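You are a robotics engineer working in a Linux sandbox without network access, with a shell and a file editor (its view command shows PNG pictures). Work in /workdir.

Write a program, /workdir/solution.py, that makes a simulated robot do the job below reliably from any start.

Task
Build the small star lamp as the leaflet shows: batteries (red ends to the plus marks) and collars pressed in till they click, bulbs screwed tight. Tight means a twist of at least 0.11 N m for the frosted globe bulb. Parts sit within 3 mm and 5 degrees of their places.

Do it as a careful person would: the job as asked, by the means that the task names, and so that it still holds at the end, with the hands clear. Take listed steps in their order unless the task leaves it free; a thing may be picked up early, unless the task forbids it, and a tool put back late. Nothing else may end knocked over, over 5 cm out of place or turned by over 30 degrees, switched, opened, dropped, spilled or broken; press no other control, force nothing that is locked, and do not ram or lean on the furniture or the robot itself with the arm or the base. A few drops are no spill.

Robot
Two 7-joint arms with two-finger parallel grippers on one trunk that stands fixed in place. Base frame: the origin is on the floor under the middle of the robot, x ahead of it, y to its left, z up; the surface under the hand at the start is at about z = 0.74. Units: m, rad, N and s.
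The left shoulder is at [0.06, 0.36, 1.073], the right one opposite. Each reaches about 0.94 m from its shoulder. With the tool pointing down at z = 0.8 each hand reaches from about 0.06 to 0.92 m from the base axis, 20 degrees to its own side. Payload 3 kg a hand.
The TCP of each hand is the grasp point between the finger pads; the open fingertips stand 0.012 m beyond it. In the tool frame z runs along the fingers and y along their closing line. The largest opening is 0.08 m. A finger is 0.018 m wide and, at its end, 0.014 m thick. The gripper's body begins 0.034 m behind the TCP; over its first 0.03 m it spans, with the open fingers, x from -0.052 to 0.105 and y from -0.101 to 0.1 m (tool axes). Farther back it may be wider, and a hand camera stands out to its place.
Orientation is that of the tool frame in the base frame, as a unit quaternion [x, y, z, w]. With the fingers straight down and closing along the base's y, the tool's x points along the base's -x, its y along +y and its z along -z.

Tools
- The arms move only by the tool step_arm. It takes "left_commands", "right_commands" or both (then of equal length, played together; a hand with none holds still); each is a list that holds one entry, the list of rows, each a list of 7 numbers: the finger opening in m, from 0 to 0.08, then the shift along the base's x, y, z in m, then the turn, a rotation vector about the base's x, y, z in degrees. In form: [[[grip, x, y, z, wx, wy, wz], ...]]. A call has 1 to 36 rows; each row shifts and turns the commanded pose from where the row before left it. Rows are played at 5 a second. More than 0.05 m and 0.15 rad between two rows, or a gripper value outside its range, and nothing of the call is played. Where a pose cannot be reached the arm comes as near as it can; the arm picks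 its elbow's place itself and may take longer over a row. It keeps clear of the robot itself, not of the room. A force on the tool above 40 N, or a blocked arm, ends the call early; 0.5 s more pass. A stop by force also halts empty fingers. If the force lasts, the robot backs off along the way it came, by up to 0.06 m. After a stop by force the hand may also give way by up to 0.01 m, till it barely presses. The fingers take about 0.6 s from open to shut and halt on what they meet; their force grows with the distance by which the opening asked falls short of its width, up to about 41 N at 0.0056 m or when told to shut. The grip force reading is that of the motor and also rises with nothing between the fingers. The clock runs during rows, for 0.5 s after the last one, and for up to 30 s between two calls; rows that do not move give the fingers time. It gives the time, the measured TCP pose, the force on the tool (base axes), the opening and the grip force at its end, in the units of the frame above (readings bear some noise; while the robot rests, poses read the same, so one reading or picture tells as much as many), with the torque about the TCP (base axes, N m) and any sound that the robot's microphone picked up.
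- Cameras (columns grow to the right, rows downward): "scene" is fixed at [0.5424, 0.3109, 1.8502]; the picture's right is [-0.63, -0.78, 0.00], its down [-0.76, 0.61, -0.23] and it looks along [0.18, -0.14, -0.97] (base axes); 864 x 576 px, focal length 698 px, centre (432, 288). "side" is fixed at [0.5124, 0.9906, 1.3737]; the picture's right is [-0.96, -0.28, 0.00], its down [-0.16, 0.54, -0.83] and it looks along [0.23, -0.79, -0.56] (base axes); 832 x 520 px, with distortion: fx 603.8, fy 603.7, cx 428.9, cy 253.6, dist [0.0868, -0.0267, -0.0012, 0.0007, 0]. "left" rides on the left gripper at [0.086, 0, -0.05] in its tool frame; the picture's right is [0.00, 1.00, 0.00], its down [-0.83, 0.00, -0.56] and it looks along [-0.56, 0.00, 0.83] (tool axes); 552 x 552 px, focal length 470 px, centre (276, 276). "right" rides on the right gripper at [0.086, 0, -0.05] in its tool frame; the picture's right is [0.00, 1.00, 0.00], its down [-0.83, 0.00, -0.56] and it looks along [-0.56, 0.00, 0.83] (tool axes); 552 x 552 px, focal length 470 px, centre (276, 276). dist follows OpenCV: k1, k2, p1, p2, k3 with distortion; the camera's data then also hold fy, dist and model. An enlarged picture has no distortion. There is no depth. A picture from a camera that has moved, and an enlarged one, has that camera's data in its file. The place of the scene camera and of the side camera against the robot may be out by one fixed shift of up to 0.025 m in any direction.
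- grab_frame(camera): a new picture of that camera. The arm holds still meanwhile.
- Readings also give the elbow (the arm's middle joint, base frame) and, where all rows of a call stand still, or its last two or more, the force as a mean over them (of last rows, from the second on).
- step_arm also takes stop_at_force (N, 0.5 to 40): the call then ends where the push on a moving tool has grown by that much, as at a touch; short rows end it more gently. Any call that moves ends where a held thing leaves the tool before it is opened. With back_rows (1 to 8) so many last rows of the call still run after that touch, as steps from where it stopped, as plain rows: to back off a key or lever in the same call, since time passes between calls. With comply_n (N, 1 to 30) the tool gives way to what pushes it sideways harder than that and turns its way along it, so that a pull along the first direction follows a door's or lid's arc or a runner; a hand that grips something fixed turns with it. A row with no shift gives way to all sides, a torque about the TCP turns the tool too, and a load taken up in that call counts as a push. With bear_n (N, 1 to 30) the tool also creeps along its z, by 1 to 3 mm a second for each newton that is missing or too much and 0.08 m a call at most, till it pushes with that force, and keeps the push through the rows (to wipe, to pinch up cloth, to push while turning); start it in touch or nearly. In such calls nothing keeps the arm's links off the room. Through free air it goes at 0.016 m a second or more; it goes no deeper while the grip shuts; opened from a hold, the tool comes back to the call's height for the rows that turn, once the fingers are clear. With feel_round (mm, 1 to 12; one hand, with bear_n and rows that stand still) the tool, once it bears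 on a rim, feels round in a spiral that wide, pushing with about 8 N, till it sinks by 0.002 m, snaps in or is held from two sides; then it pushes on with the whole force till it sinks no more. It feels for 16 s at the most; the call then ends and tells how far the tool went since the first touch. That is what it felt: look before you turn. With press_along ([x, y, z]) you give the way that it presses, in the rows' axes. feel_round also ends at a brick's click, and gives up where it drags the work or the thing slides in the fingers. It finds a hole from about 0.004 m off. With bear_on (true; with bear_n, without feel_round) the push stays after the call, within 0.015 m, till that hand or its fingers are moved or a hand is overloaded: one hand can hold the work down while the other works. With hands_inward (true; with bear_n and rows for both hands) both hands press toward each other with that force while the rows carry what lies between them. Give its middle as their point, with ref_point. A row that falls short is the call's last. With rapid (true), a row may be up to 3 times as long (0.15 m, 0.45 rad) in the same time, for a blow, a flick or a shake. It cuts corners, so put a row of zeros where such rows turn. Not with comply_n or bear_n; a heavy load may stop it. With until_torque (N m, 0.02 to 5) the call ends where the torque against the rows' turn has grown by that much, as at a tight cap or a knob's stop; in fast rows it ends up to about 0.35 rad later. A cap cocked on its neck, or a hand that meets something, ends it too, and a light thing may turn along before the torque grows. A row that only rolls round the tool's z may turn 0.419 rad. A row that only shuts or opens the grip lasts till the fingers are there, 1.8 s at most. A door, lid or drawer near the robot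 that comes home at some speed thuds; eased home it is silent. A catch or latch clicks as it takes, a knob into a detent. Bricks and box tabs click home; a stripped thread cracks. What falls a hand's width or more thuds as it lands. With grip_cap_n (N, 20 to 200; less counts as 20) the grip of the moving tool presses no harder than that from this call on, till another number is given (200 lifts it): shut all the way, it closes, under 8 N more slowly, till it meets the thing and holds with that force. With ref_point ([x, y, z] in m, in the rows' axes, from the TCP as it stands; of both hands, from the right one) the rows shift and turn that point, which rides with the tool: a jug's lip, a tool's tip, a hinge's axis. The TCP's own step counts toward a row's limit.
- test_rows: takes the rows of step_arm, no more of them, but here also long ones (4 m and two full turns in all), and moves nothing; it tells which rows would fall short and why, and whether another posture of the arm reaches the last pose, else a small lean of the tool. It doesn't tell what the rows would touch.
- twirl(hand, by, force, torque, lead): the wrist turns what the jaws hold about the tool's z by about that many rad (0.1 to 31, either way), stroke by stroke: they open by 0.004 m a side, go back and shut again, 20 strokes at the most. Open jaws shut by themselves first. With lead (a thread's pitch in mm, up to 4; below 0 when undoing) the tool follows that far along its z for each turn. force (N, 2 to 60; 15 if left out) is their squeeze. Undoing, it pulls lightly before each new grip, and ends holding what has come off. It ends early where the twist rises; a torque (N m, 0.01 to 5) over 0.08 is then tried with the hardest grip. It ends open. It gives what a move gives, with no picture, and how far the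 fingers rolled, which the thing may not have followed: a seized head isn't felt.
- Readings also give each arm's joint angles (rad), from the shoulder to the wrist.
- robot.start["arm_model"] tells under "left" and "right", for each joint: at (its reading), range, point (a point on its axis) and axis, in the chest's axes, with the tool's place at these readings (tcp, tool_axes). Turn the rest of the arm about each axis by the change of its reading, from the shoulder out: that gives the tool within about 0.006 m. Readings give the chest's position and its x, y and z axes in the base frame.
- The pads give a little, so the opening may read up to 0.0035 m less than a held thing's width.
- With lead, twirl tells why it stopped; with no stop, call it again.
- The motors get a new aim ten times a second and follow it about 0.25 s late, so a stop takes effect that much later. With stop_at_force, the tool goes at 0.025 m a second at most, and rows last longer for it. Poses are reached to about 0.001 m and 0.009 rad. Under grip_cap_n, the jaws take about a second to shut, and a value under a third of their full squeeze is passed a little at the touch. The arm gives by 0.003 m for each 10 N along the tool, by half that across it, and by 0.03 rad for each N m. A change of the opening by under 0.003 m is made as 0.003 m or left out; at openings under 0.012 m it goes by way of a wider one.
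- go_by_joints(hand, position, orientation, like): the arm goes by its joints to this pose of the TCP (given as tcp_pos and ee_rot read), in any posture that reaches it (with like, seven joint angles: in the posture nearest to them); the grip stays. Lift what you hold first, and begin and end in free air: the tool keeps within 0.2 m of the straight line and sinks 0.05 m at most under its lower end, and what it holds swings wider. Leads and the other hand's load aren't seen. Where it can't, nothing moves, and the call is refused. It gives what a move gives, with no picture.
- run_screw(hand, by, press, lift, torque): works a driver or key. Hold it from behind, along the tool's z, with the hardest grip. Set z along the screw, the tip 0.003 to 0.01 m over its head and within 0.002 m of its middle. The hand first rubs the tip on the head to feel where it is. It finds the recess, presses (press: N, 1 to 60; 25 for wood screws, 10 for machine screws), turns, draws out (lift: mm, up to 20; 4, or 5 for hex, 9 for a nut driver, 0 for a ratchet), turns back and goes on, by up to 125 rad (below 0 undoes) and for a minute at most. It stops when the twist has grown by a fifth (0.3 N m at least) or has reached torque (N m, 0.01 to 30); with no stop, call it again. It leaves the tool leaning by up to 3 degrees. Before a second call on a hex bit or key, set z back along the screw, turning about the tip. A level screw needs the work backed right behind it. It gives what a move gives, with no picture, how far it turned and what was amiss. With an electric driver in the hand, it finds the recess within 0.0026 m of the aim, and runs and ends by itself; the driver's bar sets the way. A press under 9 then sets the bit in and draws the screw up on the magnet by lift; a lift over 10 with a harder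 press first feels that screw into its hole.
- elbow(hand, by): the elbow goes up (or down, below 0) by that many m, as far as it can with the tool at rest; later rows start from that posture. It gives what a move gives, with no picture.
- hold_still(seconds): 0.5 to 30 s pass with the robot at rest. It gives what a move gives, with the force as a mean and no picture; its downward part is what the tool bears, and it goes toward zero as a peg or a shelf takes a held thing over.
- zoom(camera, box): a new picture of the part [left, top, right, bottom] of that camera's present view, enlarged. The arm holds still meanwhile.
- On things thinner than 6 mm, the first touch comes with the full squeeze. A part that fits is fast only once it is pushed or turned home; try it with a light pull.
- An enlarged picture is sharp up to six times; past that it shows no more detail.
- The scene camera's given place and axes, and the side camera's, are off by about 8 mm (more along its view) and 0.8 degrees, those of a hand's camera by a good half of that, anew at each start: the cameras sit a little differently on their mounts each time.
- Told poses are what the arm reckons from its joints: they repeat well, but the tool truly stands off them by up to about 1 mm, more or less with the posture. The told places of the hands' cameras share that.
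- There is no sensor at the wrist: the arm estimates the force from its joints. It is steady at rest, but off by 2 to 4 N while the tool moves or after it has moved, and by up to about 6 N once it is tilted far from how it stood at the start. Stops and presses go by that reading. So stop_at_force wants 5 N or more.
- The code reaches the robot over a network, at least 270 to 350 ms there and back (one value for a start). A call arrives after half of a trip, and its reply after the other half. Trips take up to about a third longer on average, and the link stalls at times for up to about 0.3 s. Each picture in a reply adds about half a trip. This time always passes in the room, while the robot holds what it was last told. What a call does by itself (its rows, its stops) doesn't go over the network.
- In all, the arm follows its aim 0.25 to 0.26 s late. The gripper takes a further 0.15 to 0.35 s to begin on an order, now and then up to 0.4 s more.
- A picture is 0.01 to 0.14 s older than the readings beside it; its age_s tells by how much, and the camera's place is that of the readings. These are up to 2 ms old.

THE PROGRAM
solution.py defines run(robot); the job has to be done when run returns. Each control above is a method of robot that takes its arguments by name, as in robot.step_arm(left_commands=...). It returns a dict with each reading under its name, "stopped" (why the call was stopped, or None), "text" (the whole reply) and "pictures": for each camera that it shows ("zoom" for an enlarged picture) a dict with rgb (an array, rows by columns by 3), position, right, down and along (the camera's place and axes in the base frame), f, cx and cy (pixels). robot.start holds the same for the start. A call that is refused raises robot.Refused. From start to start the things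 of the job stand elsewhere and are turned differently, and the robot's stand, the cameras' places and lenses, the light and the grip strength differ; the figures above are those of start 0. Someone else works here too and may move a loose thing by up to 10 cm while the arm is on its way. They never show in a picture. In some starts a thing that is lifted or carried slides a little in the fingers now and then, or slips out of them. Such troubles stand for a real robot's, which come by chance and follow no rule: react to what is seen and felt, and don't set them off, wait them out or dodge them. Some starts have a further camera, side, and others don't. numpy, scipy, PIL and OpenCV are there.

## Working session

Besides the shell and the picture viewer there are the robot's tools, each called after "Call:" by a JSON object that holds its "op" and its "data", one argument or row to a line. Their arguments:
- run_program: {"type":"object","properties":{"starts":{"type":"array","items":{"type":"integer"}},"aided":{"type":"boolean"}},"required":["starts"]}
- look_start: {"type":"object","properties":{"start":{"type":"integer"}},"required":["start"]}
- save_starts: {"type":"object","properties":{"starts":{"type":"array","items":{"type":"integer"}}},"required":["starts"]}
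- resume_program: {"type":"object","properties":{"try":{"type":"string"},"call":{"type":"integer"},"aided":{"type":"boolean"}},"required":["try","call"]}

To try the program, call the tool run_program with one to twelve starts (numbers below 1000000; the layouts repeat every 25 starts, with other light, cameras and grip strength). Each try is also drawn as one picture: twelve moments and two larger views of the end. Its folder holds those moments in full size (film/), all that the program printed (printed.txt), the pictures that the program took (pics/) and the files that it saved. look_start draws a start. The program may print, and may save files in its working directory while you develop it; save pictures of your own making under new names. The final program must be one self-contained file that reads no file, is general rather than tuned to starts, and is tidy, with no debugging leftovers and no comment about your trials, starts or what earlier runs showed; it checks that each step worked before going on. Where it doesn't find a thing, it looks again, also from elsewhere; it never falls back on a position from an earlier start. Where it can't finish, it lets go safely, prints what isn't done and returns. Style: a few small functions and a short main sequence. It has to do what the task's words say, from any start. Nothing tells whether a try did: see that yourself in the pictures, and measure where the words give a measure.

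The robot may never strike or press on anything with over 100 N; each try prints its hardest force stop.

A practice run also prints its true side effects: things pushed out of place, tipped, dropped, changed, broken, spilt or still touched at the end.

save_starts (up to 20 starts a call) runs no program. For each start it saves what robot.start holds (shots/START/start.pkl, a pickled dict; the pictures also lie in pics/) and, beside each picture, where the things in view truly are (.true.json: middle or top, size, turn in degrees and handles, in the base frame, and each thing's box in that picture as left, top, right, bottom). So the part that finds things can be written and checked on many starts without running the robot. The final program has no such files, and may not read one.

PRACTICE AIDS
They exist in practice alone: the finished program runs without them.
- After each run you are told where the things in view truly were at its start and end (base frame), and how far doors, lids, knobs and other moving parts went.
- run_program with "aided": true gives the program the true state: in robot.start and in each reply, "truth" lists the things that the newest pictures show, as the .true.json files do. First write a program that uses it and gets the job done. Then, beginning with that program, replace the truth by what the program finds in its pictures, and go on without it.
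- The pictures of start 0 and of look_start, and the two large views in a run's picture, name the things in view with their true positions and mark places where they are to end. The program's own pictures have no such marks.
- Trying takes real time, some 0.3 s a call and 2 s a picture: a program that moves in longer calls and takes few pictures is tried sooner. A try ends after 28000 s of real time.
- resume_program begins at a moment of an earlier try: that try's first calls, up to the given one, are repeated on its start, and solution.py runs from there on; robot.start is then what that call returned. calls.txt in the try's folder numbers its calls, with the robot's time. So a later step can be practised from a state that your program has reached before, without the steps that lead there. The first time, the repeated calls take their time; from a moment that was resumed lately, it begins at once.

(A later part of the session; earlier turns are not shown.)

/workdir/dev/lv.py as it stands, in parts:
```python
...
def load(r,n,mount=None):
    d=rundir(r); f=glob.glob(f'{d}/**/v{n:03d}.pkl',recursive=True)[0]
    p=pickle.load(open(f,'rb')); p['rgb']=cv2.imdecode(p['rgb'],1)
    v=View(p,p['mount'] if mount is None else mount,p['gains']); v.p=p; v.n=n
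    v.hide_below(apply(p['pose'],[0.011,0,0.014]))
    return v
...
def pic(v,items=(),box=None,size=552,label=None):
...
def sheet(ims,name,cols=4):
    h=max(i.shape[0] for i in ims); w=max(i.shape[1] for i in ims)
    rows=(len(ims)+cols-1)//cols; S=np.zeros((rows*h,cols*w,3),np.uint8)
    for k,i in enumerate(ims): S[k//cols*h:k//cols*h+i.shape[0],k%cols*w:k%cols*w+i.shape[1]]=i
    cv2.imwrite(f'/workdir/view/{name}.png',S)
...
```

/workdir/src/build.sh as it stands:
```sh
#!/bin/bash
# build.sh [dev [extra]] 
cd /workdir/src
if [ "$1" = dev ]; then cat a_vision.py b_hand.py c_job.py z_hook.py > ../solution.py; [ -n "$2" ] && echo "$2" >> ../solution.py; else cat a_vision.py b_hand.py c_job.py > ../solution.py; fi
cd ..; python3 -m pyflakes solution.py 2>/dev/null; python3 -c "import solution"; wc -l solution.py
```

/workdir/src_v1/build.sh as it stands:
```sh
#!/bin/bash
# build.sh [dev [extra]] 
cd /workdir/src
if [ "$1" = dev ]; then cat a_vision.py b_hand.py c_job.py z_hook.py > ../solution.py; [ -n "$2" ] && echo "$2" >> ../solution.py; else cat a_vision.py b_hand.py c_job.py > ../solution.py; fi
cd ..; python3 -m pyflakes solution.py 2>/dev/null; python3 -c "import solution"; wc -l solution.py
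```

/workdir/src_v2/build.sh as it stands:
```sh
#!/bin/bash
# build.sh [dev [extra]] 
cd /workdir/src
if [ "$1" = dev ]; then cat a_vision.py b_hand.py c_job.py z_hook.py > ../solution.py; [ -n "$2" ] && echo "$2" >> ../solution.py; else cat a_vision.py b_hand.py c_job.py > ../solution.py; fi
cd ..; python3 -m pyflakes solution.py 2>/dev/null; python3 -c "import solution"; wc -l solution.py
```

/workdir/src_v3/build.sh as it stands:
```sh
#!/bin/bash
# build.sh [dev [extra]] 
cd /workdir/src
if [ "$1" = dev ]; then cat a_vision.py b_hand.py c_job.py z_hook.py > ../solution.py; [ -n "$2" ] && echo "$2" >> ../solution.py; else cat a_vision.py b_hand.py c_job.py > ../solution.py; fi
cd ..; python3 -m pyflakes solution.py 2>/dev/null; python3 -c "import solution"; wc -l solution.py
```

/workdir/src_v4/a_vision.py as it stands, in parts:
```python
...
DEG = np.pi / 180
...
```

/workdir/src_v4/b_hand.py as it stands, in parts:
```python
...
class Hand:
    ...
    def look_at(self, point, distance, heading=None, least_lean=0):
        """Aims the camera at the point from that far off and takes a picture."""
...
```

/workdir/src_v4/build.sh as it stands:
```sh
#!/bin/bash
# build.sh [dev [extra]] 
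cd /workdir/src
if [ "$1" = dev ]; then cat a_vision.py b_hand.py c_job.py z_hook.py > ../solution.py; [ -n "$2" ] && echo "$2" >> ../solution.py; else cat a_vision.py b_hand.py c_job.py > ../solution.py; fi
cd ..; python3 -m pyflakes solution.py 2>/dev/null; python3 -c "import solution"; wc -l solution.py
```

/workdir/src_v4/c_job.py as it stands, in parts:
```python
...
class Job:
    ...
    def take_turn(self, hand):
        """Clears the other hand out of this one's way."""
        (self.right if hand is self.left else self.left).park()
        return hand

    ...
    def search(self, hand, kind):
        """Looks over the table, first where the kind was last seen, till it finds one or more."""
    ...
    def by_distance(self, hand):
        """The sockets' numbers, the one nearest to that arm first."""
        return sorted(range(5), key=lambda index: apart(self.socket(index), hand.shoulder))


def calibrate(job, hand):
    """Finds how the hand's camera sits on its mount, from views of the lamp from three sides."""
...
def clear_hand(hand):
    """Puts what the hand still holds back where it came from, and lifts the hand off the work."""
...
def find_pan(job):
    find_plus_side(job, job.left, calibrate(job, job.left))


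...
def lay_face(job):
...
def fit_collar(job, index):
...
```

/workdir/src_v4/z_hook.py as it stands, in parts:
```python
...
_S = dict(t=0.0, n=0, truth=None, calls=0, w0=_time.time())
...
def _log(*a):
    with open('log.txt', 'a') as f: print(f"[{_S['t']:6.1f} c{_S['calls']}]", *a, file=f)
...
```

View /workdir/view/v.png

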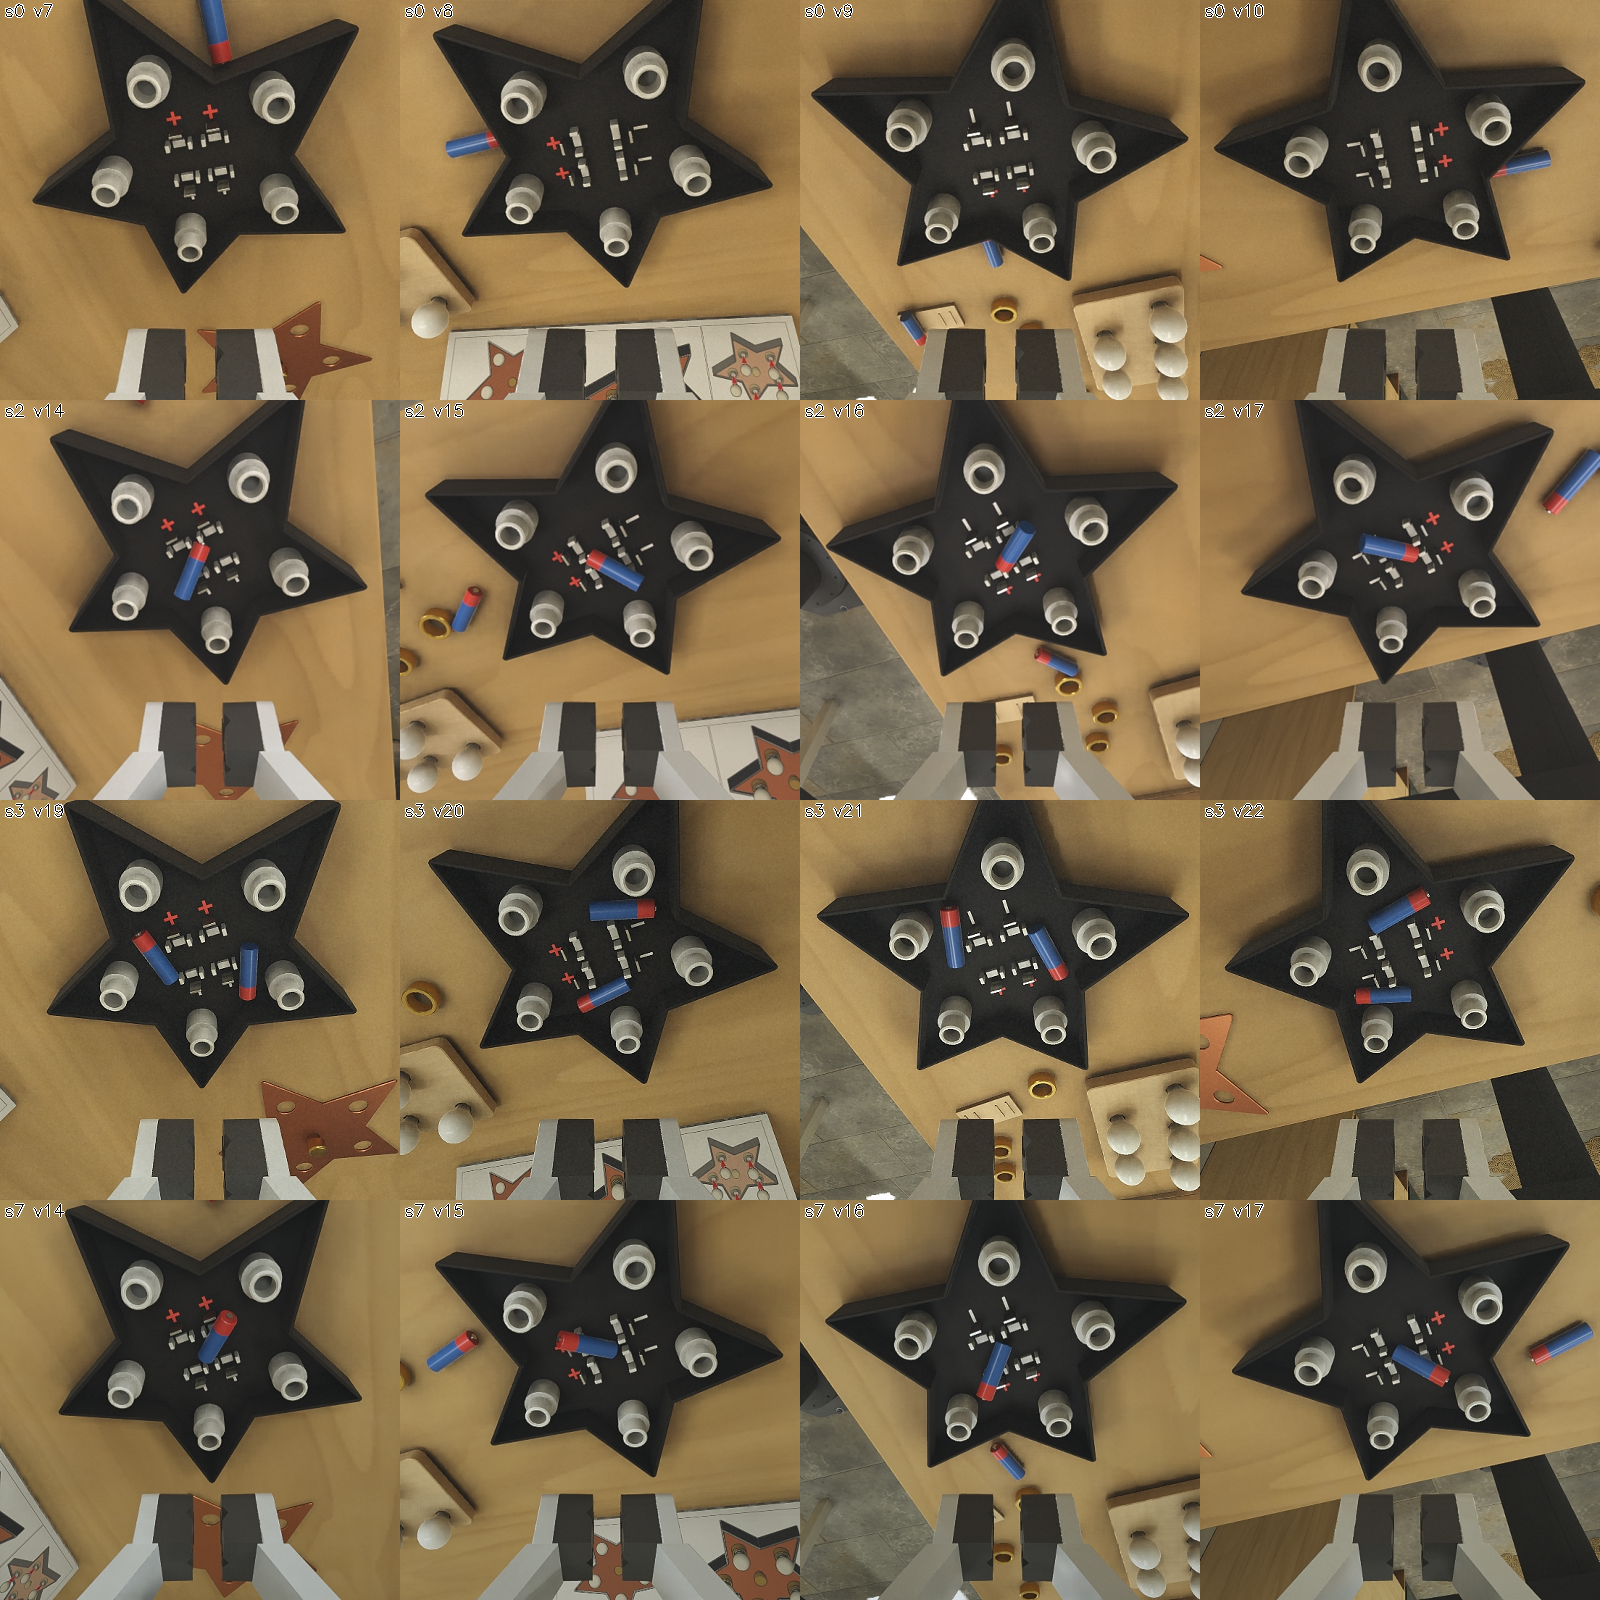

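```bash
cd /workdir; grep -n '!!!!' -B8 -A14 runs/026_start42/log.txt | cut -c1-220 | head -80; cat > dev/e3.py <<'E'
import os
_S['span'] = (0.25, 0.8)
def _views(job, hand, point, names):
    job.take_turn(hand)
    vs = [hand.look_at(point, 0.32, -hand.sign * h * DEG) for h in (-90, 0, 90, 179.9)]
    _log('  VIEWS', [v.n for v in vs], [(t['name'], t['centre'], t['yaw'], t.get('tilt')) for t in _S['truth'] if t['name'] in names])
def _run(robot):
    job = Job(robot); _S['job'] = job
    find_pan(job)
    calibrate(job, job.right)
    if int(os.getcwd().split('start')[-1]) % 2:
        for k in range(3):
            _S['drops'] = dict(face=1)
            try: lay_face(job)
            except Setback as e:
                job.spare.clear(); clear_hand(job.left)
            _views(job, job.left, job.lamp[:3, 3] + [0, 0.08, 0.02], ('copper star face', 'black star pan'))
            if _S['drops']['face']: break
        return
    lay_face(job)
    for index in job.by_distance(job.right):
        _S['drops'] = dict(collar=1)
        try: fit_collar(job, index)
        except Setback as e:
            job.spare.clear(); clear_hand(job.right)
        _views(job, job.left, job.lamp[:3, 3] + [0, -0.06, 0.02], ('brass collar',))
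E
src/build.sh dev "$(cat dev/e3.py)"
```

```text
80-[ 201.7 c122]      r [12] [0.5967, 0.1862, 0.7925] f [-0.6, 1.3, -0.1] tq 0.01 op 0.0298   
81-[ 201.7 c122]   set down off [0.1 0.4 5.1] [0.3 0.2 -0.1]
82-[ 208.2 c126]      r [30] [0.5987, 0.1879, 0.7985] f [-1.9, -1.3, 1.5] tq -0.2 op 0.0239 STOP snap 
83-[ 209.6 c127] == fit_collar [0] wall 454
84-[ 212.8 c129]   v37 sight collar [[659.3, -153.6, 747.0]]
85-[ 212.8 c129]   v37 close [659.3 -153.6 747.0] [0.0 0.0 0.0] q 0.63 truth [0.661, -0.153, 0.747] yaw -64.0 tilt 0
86-[ 218.3 c133]   v38 grasp held [-4.4 0.0 9.8] [0.3 156.0 0.4] bias [-0.7 -1.4 -0.3] op 0.0295 true-est [-1.5, 0.3, -0.0] yaw 98 tilt 0
87-[ 220.5 c134]      r [] [0.6799, -0.0563, 0.8381] f [-0.6, 0.3, -0.7] tq -0.02 op 0.0 the held thing left the tool; the commanded pose is now the measured one  
88:[ 220.5 c134] !!!! setback the collar slipped out of the fingers
89-[ 225.2 c138]   v39 sight collar [[616.1, -152.9, 747.0], [715.1, -222.9, 747.0]]
90-[ 227.8 c140]   v40 sight collar [[616.7, -152.8, 747.0]]
91-[ 227.8 c140]   v40 close [616.7 -152.8 747.0] [0.0 0.0 0.0] q 0.71 truth [0.618, -0.152, 0.747] yaw -37.0 tilt 180
92-[ 233.7 c144]   v41 grasp held [-4.8 0.0 9.5] [-0.2 155.8 0.1] bias [ 0.  -1.2 -0.4] op 0.0298 true-est [-1.5, -0.5, -0.0] yaw 123 tilt 180
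93-[ 237.0 c146]   v42 hold change [-0.0 -0.5 0.0] [-0.0 0.0 -0.0] op 0.0298 q 0.64  true-est [-2.6, -1.1, -0.8] yaw 123 tilt 180
94-[ 237.0 c146]   v42 lamp [660.4 147.1 740.2] [0.0 0.0 5.1] q 0.89
95-[ 239.3 c148]   v43 hold change [0.0 -0.1 0.2] [-0.0 -0.0 -0.0] op 0.0298 q 0.65  true-est [-2.6, -0.6, -1.0] yaw 123 tilt 180
96-[ 242.0 c149]      r [12] [0.7365, 0.1564, 0.7977] f [-0.6, 0.9, 0.5] tq -0.14 op 0.0298 STOP  
97-[ 248.0 c150]      r [8, 4, [0, 0, -1]] [0.7354, 0.1531, 0.7975] f [-2.1, -0.9, 0.0] tq -0.15 op 0.0298 it sank and bears again, or is held from two sides; the commanded pose is now the measured one  
98-[ 250.2 c153]   v44 hold change [-0.0 -0.1 7.5] [-0.0 0.0 -0.0] op 0.0298 q 0.48 TAKEN true-est [-2.0, -0.8, -6.2] yaw 125 tilt 164
99-[ 250.2 c153]   v44 lamp [659.0 144.2 740.4] [0.0 0.0 4.8] q 0.88
100-[ 252.0 c155]   v45 hold change [0.0 0.0 -4.4] [0.0 -0.0 0.0] op 0.0295 q 0.54 TAKEN true-est [-1.7, -0.5, -0.8] yaw 129 tilt 177
101-[ 254.6 c156]      r [12] [0.7338, 0.1521, 0.7914] f [-0.1, -0.9, -0.8] tq 0.05 op 0.0295   
102-[ 254.6 c156]   set down off [0.1 -0.1 4.8] [0.2 -0.1 0.1]
1248 solution.py
```

Call:
{"op": "run_program", "data": {
  "starts": [0,2,4,6,8,10,12,1,3,5],
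  "aided": true
}}

```text
start 0: the program ran to its end; ended at 308 s after 156 calls; force stops 0; side effects: none; picture: runs/034_start0/film.png
truly, at the start (base frame, m): black star pan middle [0.774, 0.147, 0.762], turned -96.0 degrees; copper star face middle [0.763, 0.485, 0.753], turned -68.0 degrees; blue battery middle [0.598, -0.039, 0.753], turned -92.0 degrees; blue battery middle [0.639, -0.041, 0.753], turned -91.0 degrees; brass collar middle [0.708, -0.045, 0.747], turned -114.0 degrees; brass collar middle [0.727, -0.098, 0.747], turned -84.0 degrees; brass collar middle [0.711, -0.206, 0.747], turned -89.0 degrees; brass collar middle [0.628, -0.132, 0.747], turned -114.0 degrees; brass collar middle [0.76, -0.269, 0.747], turned -68.0 degrees; frosted globe bulb middle [0.876, -0.069, 0.773], turned -89.0 degrees; frosted globe bulb middle [0.877, -0.137, 0.773], turned -89.0 degrees; frosted globe bulb middle [0.878, -0.205, 0.773], turned -89.0 degrees; frosted globe bulb middle [0.812, -0.104, 0.773], turned -89.0 degrees; frosted globe bulb middle [0.813, -0.172, 0.773], turned -89.0 degrees; gingerbread fence middle [0.699, -0.397, 0.77], turned -90.0 degrees; flat-topped fir biscuit middle [0.749, -0.402, 0.785], turned -90.0 degrees
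truly, at the end (base frame, m):

start 2: the program ran to its end; ended at 318 s after 160 calls; force stops 0; side effects: none; picture: runs/034_start2/film.png
truly, at the start (base frame, m): black star pan middle [0.711, 0.135, 0.762], turned -81.0 degrees; copper star face middle [0.784, 0.467, 0.753], turned -94.0 degrees; blue battery middle [0.613, -0.071, 0.753], turned -94.0 degrees; blue battery middle [0.654, -0.074, 0.753], turned -94.0 degrees; brass collar middle [0.716, -0.046, 0.747], turned -86.0 degrees; brass collar middle [0.746, -0.114, 0.747], turned -128.0 degrees; brass collar middle [0.704, -0.233, 0.747], turned -102.0 degrees; brass collar middle [0.597, -0.157, 0.747], turned -108.0 degrees; brass collar middle [0.726, -0.172, 0.747], turned -110.0 degrees; frosted globe bulb middle [0.892, -0.109, 0.773], turned -85.0 degrees; frosted globe bulb middle [0.897, -0.177, 0.773], turned -85.0 degrees; frosted globe bulb middle [0.903, -0.245, 0.773], turned -85.0 degrees; frosted globe bulb middle [0.831, -0.148, 0.773], turned -85.0 degrees; frosted globe bulb middle [0.836, -0.216, 0.773], turned -85.0 degrees; gingerbread fence middle [0.699, -0.397, 0.77], turned -90.0 degrees; battery rest middle [0.634, -0.072, 0.744], turned -94.0 degrees
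truly, at the end (base frame, m): black star pan middle [0.675, 0.146, 0.762], turned -85.0 degrees; copper star face middle [0.666, 0.134, 0.779], turned -157.0 degrees; blue battery middle [0.613, -0.071, 0.753], turned -94.0 degrees; blue battery middle [0.654, -0.074, 0.753], turned -94.0 degrees; brass collar middle [0.607, 0.156, 0.777], turned 73.0 degrees; brass collar middle [0.694, 0.149, 0.777], turned -92.0 degrees; brass collar middle [0.704, -0.233, 0.747], turned -102.0 degrees; brass collar middle [0.597, -0.157, 0.747], turned -108.0 degrees; brass collar middle [0.727, -0.02, 0.747], turned -101.0 degrees; frosted globe bulb middle [0.892, -0.109, 0.773], turned -85.0 degrees; frosted globe bulb middle [0.897, -0.177, 0.773], turned -85.0 degrees; frosted globe bulb middle [0.903, -0.245, 0.773], turned -85.0 degrees; frosted globe bulb middle [0.831, -0.148, 0.773], turned -85.0 degrees; frosted globe bulb middle [0.836, -0.216, 0.773], turned -85.0 degrees; battery rest middle [0.634, -0.072, 0.744], turned -94.0 degrees; gingerbread fence middle [0.699, -0.397, 0.77], turned -90.0 degrees

start 4: the program ran to its end; ended at 327 s after 161 calls; force stops 0; side effects: none; picture: runs/034_start4/film.png
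truly, at the start (base frame, m): black star pan middle [0.792, 0.129, 0.762], turned -92.0 degrees; copper star face middle [0.711, 0.479, 0.753], turned -85.0 degrees; blue battery middle [0.617, -0.067, 0.753], turned -87.0 degrees; blue battery middle [0.659, -0.065, 0.753], turned -87.0 degrees; brass collar middle [0.726, -0.063, 0.747], turned -92.0 degrees; brass collar middle [0.724, -0.129, 0.747], turned -58.0 degrees; brass collar middle [0.737, -0.214, 0.747], turned -105.0 degrees; brass collar middle [0.647, -0.148, 0.747], turned -86.0 degrees; brass collar middle [0.668, -0.198, 0.747], turned -82.0 degrees; frosted globe bulb middle [0.881, -0.093, 0.773], turned -89.0 degrees; frosted globe bulb middle [0.882, -0.161, 0.773], turned -89.0 degrees; frosted globe bulb middle [0.883, -0.229, 0.773], turned -89.0 degrees; frosted globe bulb middle [0.817, -0.128, 0.773], turned -89.0 degrees; frosted globe bulb middle [0.818, -0.196, 0.773], turned -89.0 degrees; gingerbread fence middle [0.699, -0.397, 0.77], turned -90.0 degrees; battery rest middle [0.638, -0.065, 0.744], turned -87.0 degrees
truly, at the end (base frame, m): black star pan middle [0.683, 0.144, 0.762], turned -89.0 degrees; copper star face middle [0.681, 0.144, 0.779], turned -89.0 degrees; blue battery middle [0.617, -0.067, 0.753], turned -87.0 degrees; blue battery middle [0.658, -0.065, 0.753], turned -87.0 degrees; brass collar middle [0.694, 0.074, 0.777], turned -88.0 degrees; brass collar middle [0.716, 0.117, 0.779], turned 159.0 degrees; brass collar middle [0.737, -0.214, 0.747], turned -105.0 degrees; brass collar middle [0.647, -0.148, 0.747], turned -86.0 degrees; brass collar middle [0.668, -0.198, 0.747], turned -82.0 degrees; frosted globe bulb middle [0.881, -0.093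, 0.773], turned -89.0 degrees; frosted globe bulb middle [0.882, -0.161, 0.773], turned -89.0 degrees; frosted globe bulb middle [0.883, -0.229, 0.773], turned -89.0 degrees; frosted globe bulb middle [0.817, -0.128, 0.773], turned -89.0 degrees; frosted globe bulb middle [0.818, -0.196, 0.773], turned -89.0 degrees; battery rest middle [0.638, -0.066, 0.744], turned -87.0 degrees; gingerbread fence middle [0.699, -0.397, 0.77], turned -90.0 degrees

start 6: the program ran to its end; ended at 49 s after 24 calls; force stops 0; side effects: none; picture: runs/034_start6/film.png
truly, at the start (base frame, m): black star pan middle [0.787, 0.156, 0.762], turned -94.0 degrees; copper star face middle [0.764, 0.488, 0.753], turned -92.0 degrees; blue battery middle [0.593, -0.066, 0.753], turned -72.0 degrees; blue battery middle [0.632, -0.053, 0.753], turned -72.0 degrees; brass collar middle [0.689, -0.078, 0.747], turned -59.0 degrees; brass collar middle [0.733, -0.143, 0.747], turned -96.0 degrees; brass collar middle [0.713, -0.236, 0.747], turned -69.0 degrees; brass collar middle [0.633, -0.155, 0.747], turned -93.0 degrees; brass collar middle [0.637, -0.21, 0.747], turned -67.0 degrees; frosted globe bulb middle [0.87, -0.034, 0.773], turned -83.0 degrees; frosted globe bulb middle [0.878, -0.101, 0.773], turned -83.0 degrees; frosted globe bulb middle [0.887, -0.169, 0.773], turned -83.0 degrees; frosted globe bulb middle [0.811, -0.076, 0.773], turned -83.0 degrees; frosted globe bulb middle [0.819, -0.143, 0.773], turned -83.0 degrees; battery rest middle [0.612, -0.059, 0.744], turned -72.0 degrees; gingerbread fence middle [0.699, -0.397, 0.77], turned -90.0 degrees
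truly, at the end (base frame, m): black star pan middle [0.787, 0.156, 0.762], turned -94.0 degrees; copper star face middle [0.724, 0.413, 0.753], turned -90.0 degrees; blue battery middle [0.593, -0.066, 0.753], turned -72.0 degrees; blue battery middle [0.632, -0.053, 0.753], turned -72.0 degrees; brass collar middle [0.689, -0.078, 0.747], turned -59.0 degrees; brass collar middle [0.733, -0.143, 0.747], turned -96.0 degrees; brass collar middle [0.713, -0.236, 0.747], turned -69.0 degrees; brass collar middle [0.633, -0.155, 0.747], turned -93.0 degrees; brass collar middle [0.637, -0.21, 0.747], turned -67.0 degrees; frosted globe bulb middle [0.87, -0.034, 0.773], turned -83.0 degrees; frosted globe bulb middle [0.878, -0.101, 0.773], turned -83.0 degrees; frosted globe bulb middle [0.887, -0.169, 0.773], turned -83.0 degrees; frosted globe bulb middle [0.811, -0.076, 0.773], turned -83.0 degrees; frosted globe bulb middle [0.819, -0.143, 0.773], turned -83.0 degrees; battery rest middle [0.612, -0.059, 0.744], turned -72.0 degrees; bulb stand middle [0.847, -0.105, 0.75], turned -83.0 degrees
Traceback (most recent call last):
  File "solution.py", line 1220, in run
    try: _run(_Robot(robot))
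         ~~~~^^^^^^^^^^^^^^^
  File "solution.py", line 1242, in _run
    lay_face(job)
    ~~~~~~~~^^^^^
  File "solution.py", line 876, in lay_face
    grasp(hand, FACE, part, grip)
    ~~~~~^^^^^^^^^^^^^^^^^^^^^^^^
  File "solution.py", line 1162, in g
    r = f(*a, **k); after(r, *a, **k); return r
  File "solution.py", line 1162, in g
    r = f(*a, **k); after(r, *a, **k); return r
  File "solution.py", line 696, in grasp
    close_on(hand, kind.name, HOLDS[kind].width, grip)
    ~~~~~~~~^^^^^^^^^^^^^^^^^^^^^^^^^^^^^^^^^^^^^^^^^^
  File "solution.py", line 691, in close_on
    raise Setback(f"the fingers missed the {name}")
<run_path>.Setback: the fingers missed the face

start 8: the program ran to its end; ended at 324 s after 163 calls; force stops 0; side effects: none; picture: runs/034_start8/film.png
truly, at the start (base frame, m): black star pan middle [0.72, 0.132, 0.762], turned -89.0 degrees; copper star face middle [0.764, 0.486, 0.753], turned -120.0 degrees; blue battery middle [0.623, -0.058, 0.753], turned -92.0 degrees; blue battery middle [0.664, -0.059, 0.753], turned -91.0 degrees; brass collar middle [0.724, -0.08, 0.747], turned -80.0 degrees; brass collar middle [0.744, -0.141, 0.747], turned -87.0 degrees; brass collar middle [0.758, -0.225, 0.747], turned -88.0 degrees; brass collar middle [0.64, -0.15, 0.747], turned -118.0 degrees; brass collar middle [0.696, -0.248, 0.747], turned -102.0 degrees; frosted globe bulb middle [0.884, -0.097, 0.773], turned -81.0 degrees; frosted globe bulb middle [0.894, -0.164, 0.773], turned -81.0 degrees; frosted globe bulb middle [0.904, -0.232, 0.773], turned -81.0 degrees; frosted globe bulb middle [0.825, -0.14, 0.773], turned -81.0 degrees; frosted globe bulb middle [0.835, -0.207, 0.773], turned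 -81.0 degrees; gingerbread fence middle [0.699, -0.397, 0.77], turned -90.0 degrees; flat-topped fir biscuit middle [0.749, -0.402, 0.785], turned -90.0 degrees
truly, at the end (base frame, m): black star pan middle [0.675, 0.146, 0.762], turned -86.0 degrees; copper star face middle [0.666, 0.134, 0.779], turned -158.0 degrees; blue battery middle [0.623, -0.058, 0.753], turned -92.0 degrees; blue battery middle [0.664, -0.059, 0.753], turned -91.0 degrees; brass collar middle [0.629, 0.083, 0.78], turned -60.0 degrees; brass collar middle [0.692, 0.144, 0.777], turned -23.0 degrees; brass collar middle [0.758, -0.225, 0.747], turned -88.0 degrees; brass collar middle [0.64, -0.15, 0.747], turned -118.0 degrees; brass collar middle [0.696, -0.248, 0.747], turned -102.0 degrees; frosted globe bulb middle [0.884, -0.097, 0.773], turned -81.0 degrees; frosted globe bulb middle [0.894, -0.164, 0.773], turned -81.0 degrees; frosted globe bulb middle [0.904, -0.232, 0.773], turned -81.0 degrees; frosted globe bulb middle [0.825, -0.14, 0.773], turned -81.0 degrees; frosted globe bulb middle [0.835, -0.207, 0.773], turned -81.0 degrees; battery rest middle [0.643, -0.058, 0.744], turned -92.0 degrees; gingerbread fence middle [0.699, -0.397, 0.77], turned -90.0 degrees

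start 10: the program ran to its end; ended at 328 s after 165 calls; force stops 0; side effects: none; picture: runs/034_start10/film.png
truly, at the start (base frame, m): black star pan middle [0.724, 0.132, 0.762], turned -93.0 degrees; copper star face middle [0.774, 0.464, 0.753], turned -102.0 degrees; blue battery middle [0.605, -0.051, 0.753], turned -98.0 degrees; blue battery middle [0.646, -0.056, 0.753], turned -97.0 degrees; brass collar middle [0.706, -0.045, 0.747], turned -89.0 degrees; brass collar middle [0.721, -0.1, 0.747], turned -86.0 degrees; brass collar middle [0.725, -0.153, 0.747], turned -111.0 degrees; brass collar middle [0.611, -0.142, 0.747], turned -52.0 degrees; brass collar middle [0.707, -0.237, 0.747], turned -69.0 degrees; frosted globe bulb middle [0.863, -0.058, 0.773], turned -83.0 degrees; frosted globe bulb middle [0.872, -0.125, 0.773], turned -83.0 degrees; frosted globe bulb middle [0.88, -0.193, 0.773], turned -83.0 degrees; frosted globe bulb middle [0.804, -0.099, 0.773], turned -83.0 degrees; frosted globe bulb middle [0.812, -0.167, 0.773], turned -83.0 degrees; gingerbread fence middle [0.699, -0.397, 0.77], turned -90.0 degrees; flat-topped fir biscuit middle [0.749, -0.402, 0.785], turned -90.0 degrees
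truly, at the end (base frame, m): black star pan middle [0.675, 0.146, 0.762], turned -86.0 degrees; copper star face middle [0.666, 0.134, 0.779], turned -158.0 degrees; blue battery middle [0.605, -0.051, 0.753], turned -98.0 degrees; blue battery middle [0.646, -0.056, 0.753], turned -97.0 degrees; brass collar middle [0.631, 0.14, 0.777], turned -46.0 degrees; brass collar middle [0.697, 0.106, 0.777], turned -98.0 degrees; brass collar middle [0.725, -0.153, 0.747], turned -111.0 degrees; brass collar middle [0.611, -0.142, 0.747], turned -52.0 degrees; brass collar middle [0.707, -0.237, 0.747], turned -69.0 degrees; frosted globe bulb middle [0.863, -0.058, 0.773], turned -83.0 degrees; frosted globe bulb middle [0.872, -0.125, 0.773], turned -83.0 degrees; frosted globe bulb middle [0.88, -0.193, 0.773], turned -83.0 degrees; frosted globe bulb middle [0.804, -0.099, 0.773], turned -83.0 degrees; frosted globe bulb middle [0.812, -0.167, 0.773], turned -83.0 degrees; battery rest middle [0.625, -0.053, 0.744], turned -98.0 degrees; gingerbread fence middle [0.699, -0.397, 0.77], turned -90.0 degrees

start 12: the program ran to its end; ended at 51 s after 24 calls; force stops 0; side effects: none; picture: runs/034_start12/film.png
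truly, at the start (base frame, m): black star pan middle [0.742, 0.131, 0.762], turned -85.0 degrees; copper star face middle [0.763, 0.455, 0.753], turned -70.0 degrees; blue battery middle [0.603, -0.057, 0.753], turned -97.0 degrees; blue battery middle [0.644, -0.062, 0.753], turned -97.0 degrees; brass collar middle [0.742, -0.052, 0.747], turned -69.0 degrees; brass collar middle [0.722, -0.131, 0.747], turned -92.0 degrees; brass collar middle [0.732, -0.217, 0.747], turned -70.0 degrees; brass collar middle [0.592, -0.132, 0.747], turned -62.0 degrees; brass collar middle [0.612, -0.242, 0.747], turned -105.0 degrees; frosted globe bulb middle [0.894, -0.116, 0.773], turned -100.0 degrees; frosted globe bulb middle [0.882, -0.183, 0.773], turned -100.0 degrees; frosted globe bulb middle [0.871, -0.25, 0.773], turned -100.0 degrees; frosted globe bulb middle [0.825, -0.139, 0.773], turned -100.0 degrees; frosted globe bulb middle [0.813, -0.206, 0.773], turned -100.0 degrees; gingerbread fence middle [0.699, -0.397, 0.77], turned -90.0 degrees; battery rest middle [0.623, -0.059, 0.744], turned -97.0 degrees
truly, at the end (base frame, m): black star pan middle [0.742, 0.131, 0.762], turned -85.0 degrees; copper star face middle [0.786, 0.511, 0.753], turned -70.0 degrees; blue battery middle [0.603, -0.057, 0.753], turned -97.0 degrees; blue battery middle [0.644, -0.062, 0.753], turned -97.0 degrees; brass collar middle [0.742, -0.052, 0.747], turned -69.0 degrees; brass collar middle [0.722, -0.131, 0.747], turned -92.0 degrees; brass collar middle [0.732, -0.217, 0.747], turned -70.0 degrees; brass collar middle [0.592, -0.132, 0.747], turned -62.0 degrees; brass collar middle [0.612, -0.242, 0.747], turned -105.0 degrees; frosted globe bulb middle [0.894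, -0.116, 0.773], turned -100.0 degrees; frosted globe bulb middle [0.882, -0.183, 0.773], turned -100.0 degrees; frosted globe bulb middle [0.871, -0.25, 0.773], turned -100.0 degrees; frosted globe bulb middle [0.825, -0.139, 0.773], turned -100.0 degrees; frosted globe bulb middle [0.813, -0.206, 0.773], turned -100.0 degrees; battery rest middle [0.623, -0.059, 0.744], turned -97.0 degrees; bulb stand middle [0.851, -0.178, 0.75], turned -100.0 degrees
Traceback (most recent call last):
  File "solution.py", line 1220, in run
    try: _run(_Robot(robot))
         ~~~~^^^^^^^^^^^^^^^
  File "solution.py", line 1242, in _run
    lay_face(job)
    ~~~~~~~~^^^^^
  File "solution.py", line 876, in lay_face
    grasp(hand, FACE, part, grip)
    ~~~~~^^^^^^^^^^^^^^^^^^^^^^^^
  File "solution.py", line 1162, in g
    r = f(*a, **k); after(r, *a, **k); return r
  File "solution.py", line 1162, in g
    r = f(*a, **k); after(r, *a, **k); return r
  File "solution.py", line 696, in grasp
    close_on(hand, kind.name, HOLDS[kind].width, grip)
    ~~~~~~~~^^^^^^^^^^^^^^^^^^^^^^^^^^^^^^^^^^^^^^^^^^
  File "solution.py", line 691, in close_on
    raise Setback(f"the fingers missed the {name}")
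<run_path>.Setback: the fingers missed the face

start 1: the program ran to its end; ended at 179 s after 90 calls; force stops 1, the hardest at 43 N; side effects: none; picture: runs/034_start1/film.png
truly, at the start (base frame, m): black star pan middle [0.786, 0.146, 0.762], turned -77.0 degrees; copper star face middle [0.807, 0.482, 0.753], turned -108.0 degrees; blue battery middle [0.63, -0.057, 0.753], turned -109.0 degrees; blue battery middle [0.669, -0.07, 0.753], turned -109.0 degrees; brass collar middle [0.736, -0.078, 0.747], turned -90.0 degrees; brass collar middle [0.719, -0.125, 0.747], turned -94.0 degrees; brass collar middle [0.707, -0.223, 0.747], turned -82.0 degrees; brass collar middle [0.662, -0.14, 0.747], turned -87.0 degrees; brass collar middle [0.606, -0.193, 0.747], turned -109.0 degrees; frosted globe bulb middle [0.869, -0.071, 0.773], turned -90.0 degrees; frosted globe bulb middle [0.869, -0.139, 0.773], turned -90.0 degrees; frosted globe bulb middle [0.869, -0.207, 0.773], turned -90.0 degrees; frosted globe bulb middle [0.805, -0.105, 0.773], turned -90.0 degrees; frosted globe bulb middle [0.805, -0.173, 0.773], turned -90.0 degrees; battery rest middle [0.65, -0.063, 0.744], turned -109.0 degrees; gingerbread fence middle [0.699, -0.397, 0.77], turned -90.0 degrees
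truly, at the end (base frame, m): black star pan middle [0.786, 0.146, 0.762], turned -77.0 degrees; copper star face middle [0.782, 0.226, 0.798], turned -138.0 degrees; blue battery middle [0.63, -0.057, 0.753], turned -109.0 degrees; blue battery middle [0.669, -0.07, 0.753], turned -109.0 degrees; brass collar middle [0.736, -0.078, 0.747], turned -90.0 degrees; brass collar middle [0.719, -0.125, 0.747], turned -94.0 degrees; brass collar middle [0.707, -0.223, 0.747], turned -82.0 degrees; brass collar middle [0.662, -0.14, 0.747], turned -87.0 degrees; brass collar middle [0.606, -0.193, 0.747], turned -109.0 degrees; frosted globe bulb middle [0.869, -0.071, 0.773], turned -90.0 degrees; frosted globe bulb middle [0.869, -0.139, 0.773], turned -90.0 degrees; frosted globe bulb middle [0.869, -0.207, 0.773], turned -90.0 degrees; frosted globe bulb middle [0.805, -0.105, 0.773], turned -90.0 degrees; frosted globe bulb middle [0.805, -0.173, 0.773], turned -90.0 degrees; gingerbread fence middle [0.699, -0.397, 0.77], turned -90.0 degrees; flat-topped fir biscuit middle [0.749, -0.402, 0.785], turned -90.0 degrees

start 3: the program ran to its end; ended at 130 s after 66 calls; force stops 0; side effects: none; picture: runs/034_start3/film.png
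truly, at the start (base frame, m): black star pan middle [0.751, 0.132, 0.762], turned -91.0 degrees; copper star face middle [0.697, 0.434, 0.753], turned -90.0 degrees; blue battery middle [0.634, -0.071, 0.753], turned -82.0 degrees; blue battery middle [0.675, -0.065, 0.753], turned -82.0 degrees; brass collar middle [0.727, -0.038, 0.747], turned -80.0 degrees; brass collar middle [0.717, -0.136, 0.747], turned -89.0 degrees; brass collar middle [0.721, -0.207, 0.747], turned -97.0 degrees; brass collar middle [0.645, -0.137, 0.747], turned -78.0 degrees; brass collar middle [0.631, -0.198, 0.747], turned -93.0 degrees; frosted globe bulb middle [0.862, -0.074, 0.773], turned -91.0 degrees; frosted globe bulb middle [0.861, -0.142, 0.773], turned -91.0 degrees; frosted globe bulb middle [0.86, -0.21, 0.773], turned -91.0 degrees; frosted globe bulb middle [0.798, -0.107, 0.773], turned -91.0 degrees; frosted globe bulb middle [0.797, -0.175, 0.773], turned -91.0 degrees; gingerbread fence middle [0.699, -0.397, 0.77], turned -90.0 degrees; flat-topped fir biscuit middle [0.749, -0.402, 0.785], turned -90.0 degrees
truly, at the end (base frame, m): black star pan middle [0.751, 0.132, 0.762], turned -91.0 degrees; copper star face middle [0.72, 0.283, 0.78], turned -126.0 degrees; blue battery middle [0.634, -0.071, 0.753], turned -82.0 degrees; blue battery middle [0.675, -0.065, 0.753], turned -82.0 degrees; brass collar middle [0.727, -0.038, 0.747], turned -80.0 degrees; brass collar middle [0.717, -0.136, 0.747], turned -89.0 degrees; brass collar middle [0.721, -0.207, 0.747], turned -97.0 degrees; brass collar middle [0.645, -0.137, 0.747], turned -78.0 degrees; brass collar middle [0.631, -0.198, 0.747], turned -93.0 degrees; frosted globe bulb middle [0.862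, -0.074, 0.773], turned -91.0 degrees; frosted globe bulb middle [0.861, -0.142, 0.773], turned -91.0 degrees; frosted globe bulb middle [0.86, -0.21, 0.773], turned -91.0 degrees; frosted globe bulb middle [0.798, -0.107, 0.773], turned -91.0 degrees; frosted globe bulb middle [0.797, -0.175, 0.773], turned -91.0 degrees; gingerbread fence middle [0.699, -0.397, 0.77], turned -90.0 degrees; flat-topped fir biscuit middle [0.749, -0.402, 0.785], turned -90.0 degrees

start 5: the program ran to its end; ended at 172 s after 88 calls; force stops 0; side effects: none; picture: runs/034_start5/film.png
truly, at the start (base frame, m): black star pan middle [0.747, 0.162, 0.762], turned -90.0 degrees; copper star face middle [0.757, 0.477, 0.753], turned -88.0 degrees; blue battery middle [0.617, -0.033, 0.753], turned -94.0 degrees; blue battery middle [0.658, -0.035, 0.753], turned -93.0 degrees; brass collar middle [0.743, -0.028, 0.747], turned -75.0 degrees; brass collar middle [0.708, -0.129, 0.747], turned -86.0 degrees; brass collar middle [0.745, -0.18, 0.747], turned -87.0 degrees; brass collar middle [0.638, -0.122, 0.747], turned -55.0 degrees; brass collar middle [0.733, -0.25, 0.747], turned -59.0 degrees; frosted globe bulb middle [0.875, -0.068, 0.773], turned -72.0 degrees; frosted globe bulb middle [0.895, -0.133, 0.773], turned -72.0 degrees; frosted globe bulb middle [0.916, -0.198, 0.773], turned -72.0 degrees; frosted globe bulb middle [0.824, -0.12, 0.773], turned -72.0 degrees; frosted globe bulb middle [0.845, -0.185, 0.773], turned -72.0 degrees; gingerbread fence middle [0.699, -0.397, 0.77], turned -90.0 degrees; flat-topped fir biscuit middle [0.749, -0.402, 0.785], turned -90.0 degrees
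truly, at the end (base frame, m): black star pan middle [0.747, 0.162, 0.762], turned -90.0 degrees; copper star face middle [0.737, 0.231, 0.799], turned -147.0 degrees; blue battery middle [0.617, -0.033, 0.753], turned -94.0 degrees; blue battery middle [0.658, -0.035, 0.753], turned -93.0 degrees; brass collar middle [0.743, -0.028, 0.747], turned -75.0 degrees; brass collar middle [0.708, -0.129, 0.747], turned -86.0 degrees; brass collar middle [0.745, -0.18, 0.747], turned -87.0 degrees; brass collar middle [0.638, -0.122, 0.747], turned -55.0 degrees; brass collar middle [0.733, -0.25, 0.747], turned -59.0 degrees; frosted globe bulb middle [0.875, -0.068, 0.773], turned -72.0 degrees; frosted globe bulb middle [0.895, -0.133, 0.773], turned -72.0 degrees; frosted globe bulb middle [0.916, -0.198, 0.773], turned -72.0 degrees; frosted globe bulb middle [0.824, -0.12, 0.773], turned -72.0 degrees; frosted globe bulb middle [0.845, -0.185, 0.773], turned -72.0 degrees; leaflet middle [1.015, 0.221, 0.873], turned -93.0 degrees; gingerbread fence middle [0.699, -0.397, 0.77], turned -90.0 degrees
```

```bash
cd /workdir; for s in 0 2 4 8 10 1 3 5; do echo == $s; grep 'DROP\|!!!!\|VIEWS' runs/034_start$s/log.txt | python3 -c "
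import sys,re
old=set()
for l in sys.stdin:
    if 'VIEWS' in l:
        new=set(re.findall(r\"\('(?:brass collar|copper star face)', (\[.*?\], .*?)\)\", l))
        print(l[:l.index('[(')], new-old); old=new
    else: print(l.strip()[:100])"; done; cd dev; cat > sheet34.py <<'E'
from lv import *
import re
ims=[]
for s in (0,2,4,8,10,1,3,5):
    d=f'/workdir/runs/034_start{s}'
    V=[eval(re.search(r'VIEWS (\[.*?\])',l).group(1)) for l in open(d+'/log.txt') if 'VIEWS' in l]
    for k in (0,1): ims.append(pic(load(d,V[-1][k]),size=400,label=f's{s} v{V[-1][k]}'))
sheet(ims,'v',4)
E
python3 sheet34.py
```

```text
== 0
[  81.1 c44]   DROP at row 4 of 6
[  87.0 c46] !!!! setback the collar slipped out of the fingers
[ 108.2 c57]   VIEWS [18, 19, 20, 21]  {'[0.76, -0.269, 0.747], -68.0, 0', '[0.693, 0.054, 0.747], 113.0, 180', '[0.727, -0.098, 0.747], -84.0, 0', '[0.628, -0.132, 0.747], -114.0, 0', '[0.711, -0.206, 0.747], -89.0, 0'}
[ 123.8 c66]   DROP at row 3 of 6
[ 129.9 c68] !!!! setback the collar slipped out of the fingers
[ 154.3 c79]   VIEWS [25, 26, 27, 28]  {'[0.742, 0.056, 0.756], 129.0, 90'}
[ 187.8 c99]   DROP at row 4 of 10
[ 193.9 c101] !!!! setback the collar slipped out of the fingers
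[ 214.7 c112]   VIEWS [34, 35, 36, 37]  {'[0.684, 0.033, 0.755], 138.0, 90', '[0.626, 0.039, 0.756], 146.0, 90'}
[ 229.4 c121]   DROP at row 5 of 10
[ 236.0 c123] !!!! setback the collar slipped out of the fingers
[ 260.0 c134]   VIEWS [41, 42, 43, 44]  {'[0.672, -0.004, 0.747], -107.0, 0'}
[ 275.9 c143]   DROP at row 2 of 8
[ 281.9 c145] !!!! setback the collar slipped out of the fingers
[ 306.7 c156]   VIEWS [48, 49, 50, 51]  {'[0.672, -0.004, 0.747], -106.0, 0'}
== 2
[  82.5 c44]   DROP at row 4 of 6
[  88.8 c46] !!!! setback the collar slipped out of the fingers
[ 110.2 c57]   VIEWS [18, 19, 20, 21]  {'[0.704, -0.233, 0.747], -102.0, 0', '[0.597, -0.157, 0.747], -108.0, 0', '[0.746, -0.114, 0.747], -128.0, 0', '[0.705, -0.039, 0.747], -80.0, 0', '[0.726, -0.172, 0.747], -110.0, 0'}
[ 127.0 c66]   DROP at row 5 of 8
[ 133.8 c68] !!!! setback the collar slipped out of the fingers
[ 158.4 c79]   VIEWS [25, 26, 27, 28]  {'[0.645, 0.143, 0.777], 76.0, 180'}
[ 173.7 c88]   DROP at row 3 of 7
[ 180.0 c90] !!!! setback the collar slipped out of the fingers
[ 204.2 c101]   VIEWS [32, 33, 34, 35]  {'[0.746, -0.115, 0.747], -128.0, 0'}
[ 237.5 c121]   DROP at row 6 of 9
[ 244.3 c123] !!!! setback the collar slipped out of the fingers
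[ 265.7 c134]   VIEWS [41, 42, 43, 44]  {'[0.694, 0.149, 0.777], -92.0, 180', '[0.607, 0.156, 0.777], 73.0, 180'}
[ 285.5 c147]   DROP at row 5 of 10
[ 292.1 c149] !!!! setback the collar slipped out of the fingers
[ 317.2 c160]   VIEWS [50, 51, 52, 53]  {'[0.727, -0.02, 0.747], -101.0, 0'}
== 4
[  83.6 c44]   DROP at row 3 of 6
[  90.1 c46] !!!! setback the collar slipped out of the fingers
[ 113.3 c57]   VIEWS [18, 19, 20, 21]  {'[0.737, -0.214, 0.747], -105.0, 0', '[0.715, 0.013, 0.747], -87.0, 0', '[0.647, -0.148, 0.747], -86.0, 0', '[0.724, -0.129, 0.747], -58.0, 0', '[0.668, -0.198, 0.747], -82.0, 0'}
[ 155.3 c81]   DROP at row 3 of 6
[ 189.6 c97]   VIEWS [29, 30, 31, 32]  {'[0.694, 0.074, 0.777], -88.0, 0'}
[ 202.6 c104]   DROP at row 3 of 11
[ 208.9 c106] !!!! setback the collar slipped out of the fingers
[ 233.1 c117]   VIEWS [35, 36, 37, 38]  {'[0.692, -0.053, 0.747], -51.0, 0'}
[ 248.0 c126]   DROP at row 1 of 7
[ 254.1 c128] !!!! setback the collar slipped out of the fingers
[ 278.6 c139]   VIEWS [42, 43, 44, 45]  {'[0.69, -0.051, 0.747], -55.0, 0'}
[ 293.8 c148]   DROP at row 6 of 9
[ 300.7 c150] !!!! setback the collar slipped out of the fingers
[ 326.1 c161]   VIEWS [49, 50, 51, 52]  {'[0.716, 0.117, 0.779], 159.0, 170'}
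== 8
[  81.1 c44]   DROP at row 3 of 7
[  87.2 c46] !!!! setback the collar slipped out of the fingers
[ 108.0 c57]   VIEWS [18, 19, 20, 21]  {'[0.696, -0.248, 0.747], -102.0, 0', '[0.64, -0.15, 0.747], -118.0, 0', '[0.744, -0.141, 0.747], -87.0, 0', '[0.758, -0.225, 0.747], -88.0, 0', '[0.691, -0.018, 0.747], -74.0, 0'}
[ 126.4 c70]   DROP at row 1 of 6
[ 137.9 c73] !!!! setback the collar won't go into its place
[ 167.0 c86]   VIEWS [27, 28, 29, 30]  {'[0.692, -0.018, 0.747], -76.0, 0'}
[ 181.9 c95]   DROP at row 4 of 7
[ 188.1 c97] !!!! setback the collar slipped out of the fingers
[ 213.4 c108]   VIEWS [34, 35, 36, 37]  {'[0.671, 0.071, 0.78], -67.0, 14'}
[ 247.9 c128]   DROP at row 5 of 10
[ 254.2 c130] !!!! setback the collar slipped out of the fingers
[ 275.0 c141]   VIEWS [43, 44, 45, 46]  {'[0.629, 0.083, 0.78], -60.0, 14', '[0.734, 0.021, 0.747], -73.0, 0'}
[ 291.6 c150]   DROP at row 10 of 16
[ 299.1 c152] !!!! setback the collar slipped out of the fingers
[ 323.5 c163]   VIEWS [50, 51, 52, 53]  {'[0.692, 0.144, 0.777], -23.0, 0'}
== 10
[  83.2 c46]   DROP at row 3 of 6
[  89.1 c48] !!!! setback the collar slipped out of the fingers
[ 110.1 c59]   VIEWS [19, 20, 21, 22]  {'[0.707, -0.237, 0.747], -69.0, 0', '[0.676, 0.018, 0.747], -84.0, 0', '[0.721, -0.1, 0.747], -86.0, 0', '[0.611, -0.142, 0.747], -52.0, 0', '[0.725, -0.153, 0.747], -111.0, 0'}
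[ 128.9 c72]   DROP at row 1 of 6
[ 140.9 c75] !!!! setback the collar won't go into its place
[ 170.1 c88]   VIEWS [28, 29, 30, 31]  {'[0.676, 0.02, 0.747], -77.0, 0'}
[ 187.4 c97]   DROP at row 3 of 6
[ 193.6 c99] !!!! setback the collar slipped out of the fingers
[ 219.0 c110]   VIEWS [35, 36, 37, 38]  {'[0.682, 0.131, 0.777], -54.0, 180'}
[ 254.8 c130]   DROP at row 5 of 9
[ 261.2 c132] !!!! setback the collar slipped out of the fingers
[ 282.5 c143]   VIEWS [44, 45, 46, 47]  {'[0.746, 0.039, 0.747], -99.0, 180', '[0.631, 0.14, 0.777], -46.0, 180'}
[ 297.4 c152]   DROP at row 4 of 9
[ 303.5 c154] !!!! setback the collar slipped out of the fingers
[ 327.7 c165]   VIEWS [51, 52, 53, 54]  {'[0.697, 0.106, 0.777], -98.0, 180'}
== 1
[  51.1 c25]   DROP at row 3 of 11
[  57.0 c27] !!!! setback the face slipped out of the fingers
[  77.5 c38]   VIEWS [11, 12, 13, 14]  {'[0.796, 0.374, 0.753], -120.0, 0'}
[ 100.1 c50]   DROP at row 4 of 8
[ 106.4 c52] !!!! setback the face slipped out of the fingers
[ 127.7 c63]   VIEWS [19, 20, 21, 22]  {'[0.782, 0.226, 0.798], -138.0, 13'}
[ 158.3 c81] !!!! setback the left hand was stopped on its way
[ 178.6 c90]   VIEWS [31, 32, 33, 34]  set()
== 3
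[  50.5 c25]   DROP at row 6 of 12
[  57.2 c27] !!!! setback the face slipped out of the fingers
[  77.8 c38]   VIEWS [11, 12, 13, 14]  {'[0.72, 0.283, 0.78], -126.0, 12'}
[ 109.6 c57] !!!! setback no face is to be seen
[ 129.7 c66]   VIEWS [24, 25, 26, 27]  set()
== 5
[  49.4 c25]   DROP at row 5 of 12
[  55.7 c27] !!!! setback the face slipped out of the fingers
[  76.4 c38]   VIEWS [11, 12, 13, 14]  {'[0.739, 0.353, 0.753], -122.0, 0'}
[  96.1 c50]   DROP at row 1 of 7
[ 101.8 c52] !!!! setback the face slipped out of the fingers
[ 122.2 c63]   VIEWS [19, 20, 21, 22]  {'[0.741, 0.353, 0.753], -122.0, 0'}
[ 143.5 c75]   DROP at row 4 of 7
[ 149.6 c77] !!!! setback the face slipped out of the fingers
[ 171.1 c88]   VIEWS [27, 28, 29, 30]  {'[0.737, 0.231, 0.799], -147.0, 14'}
```

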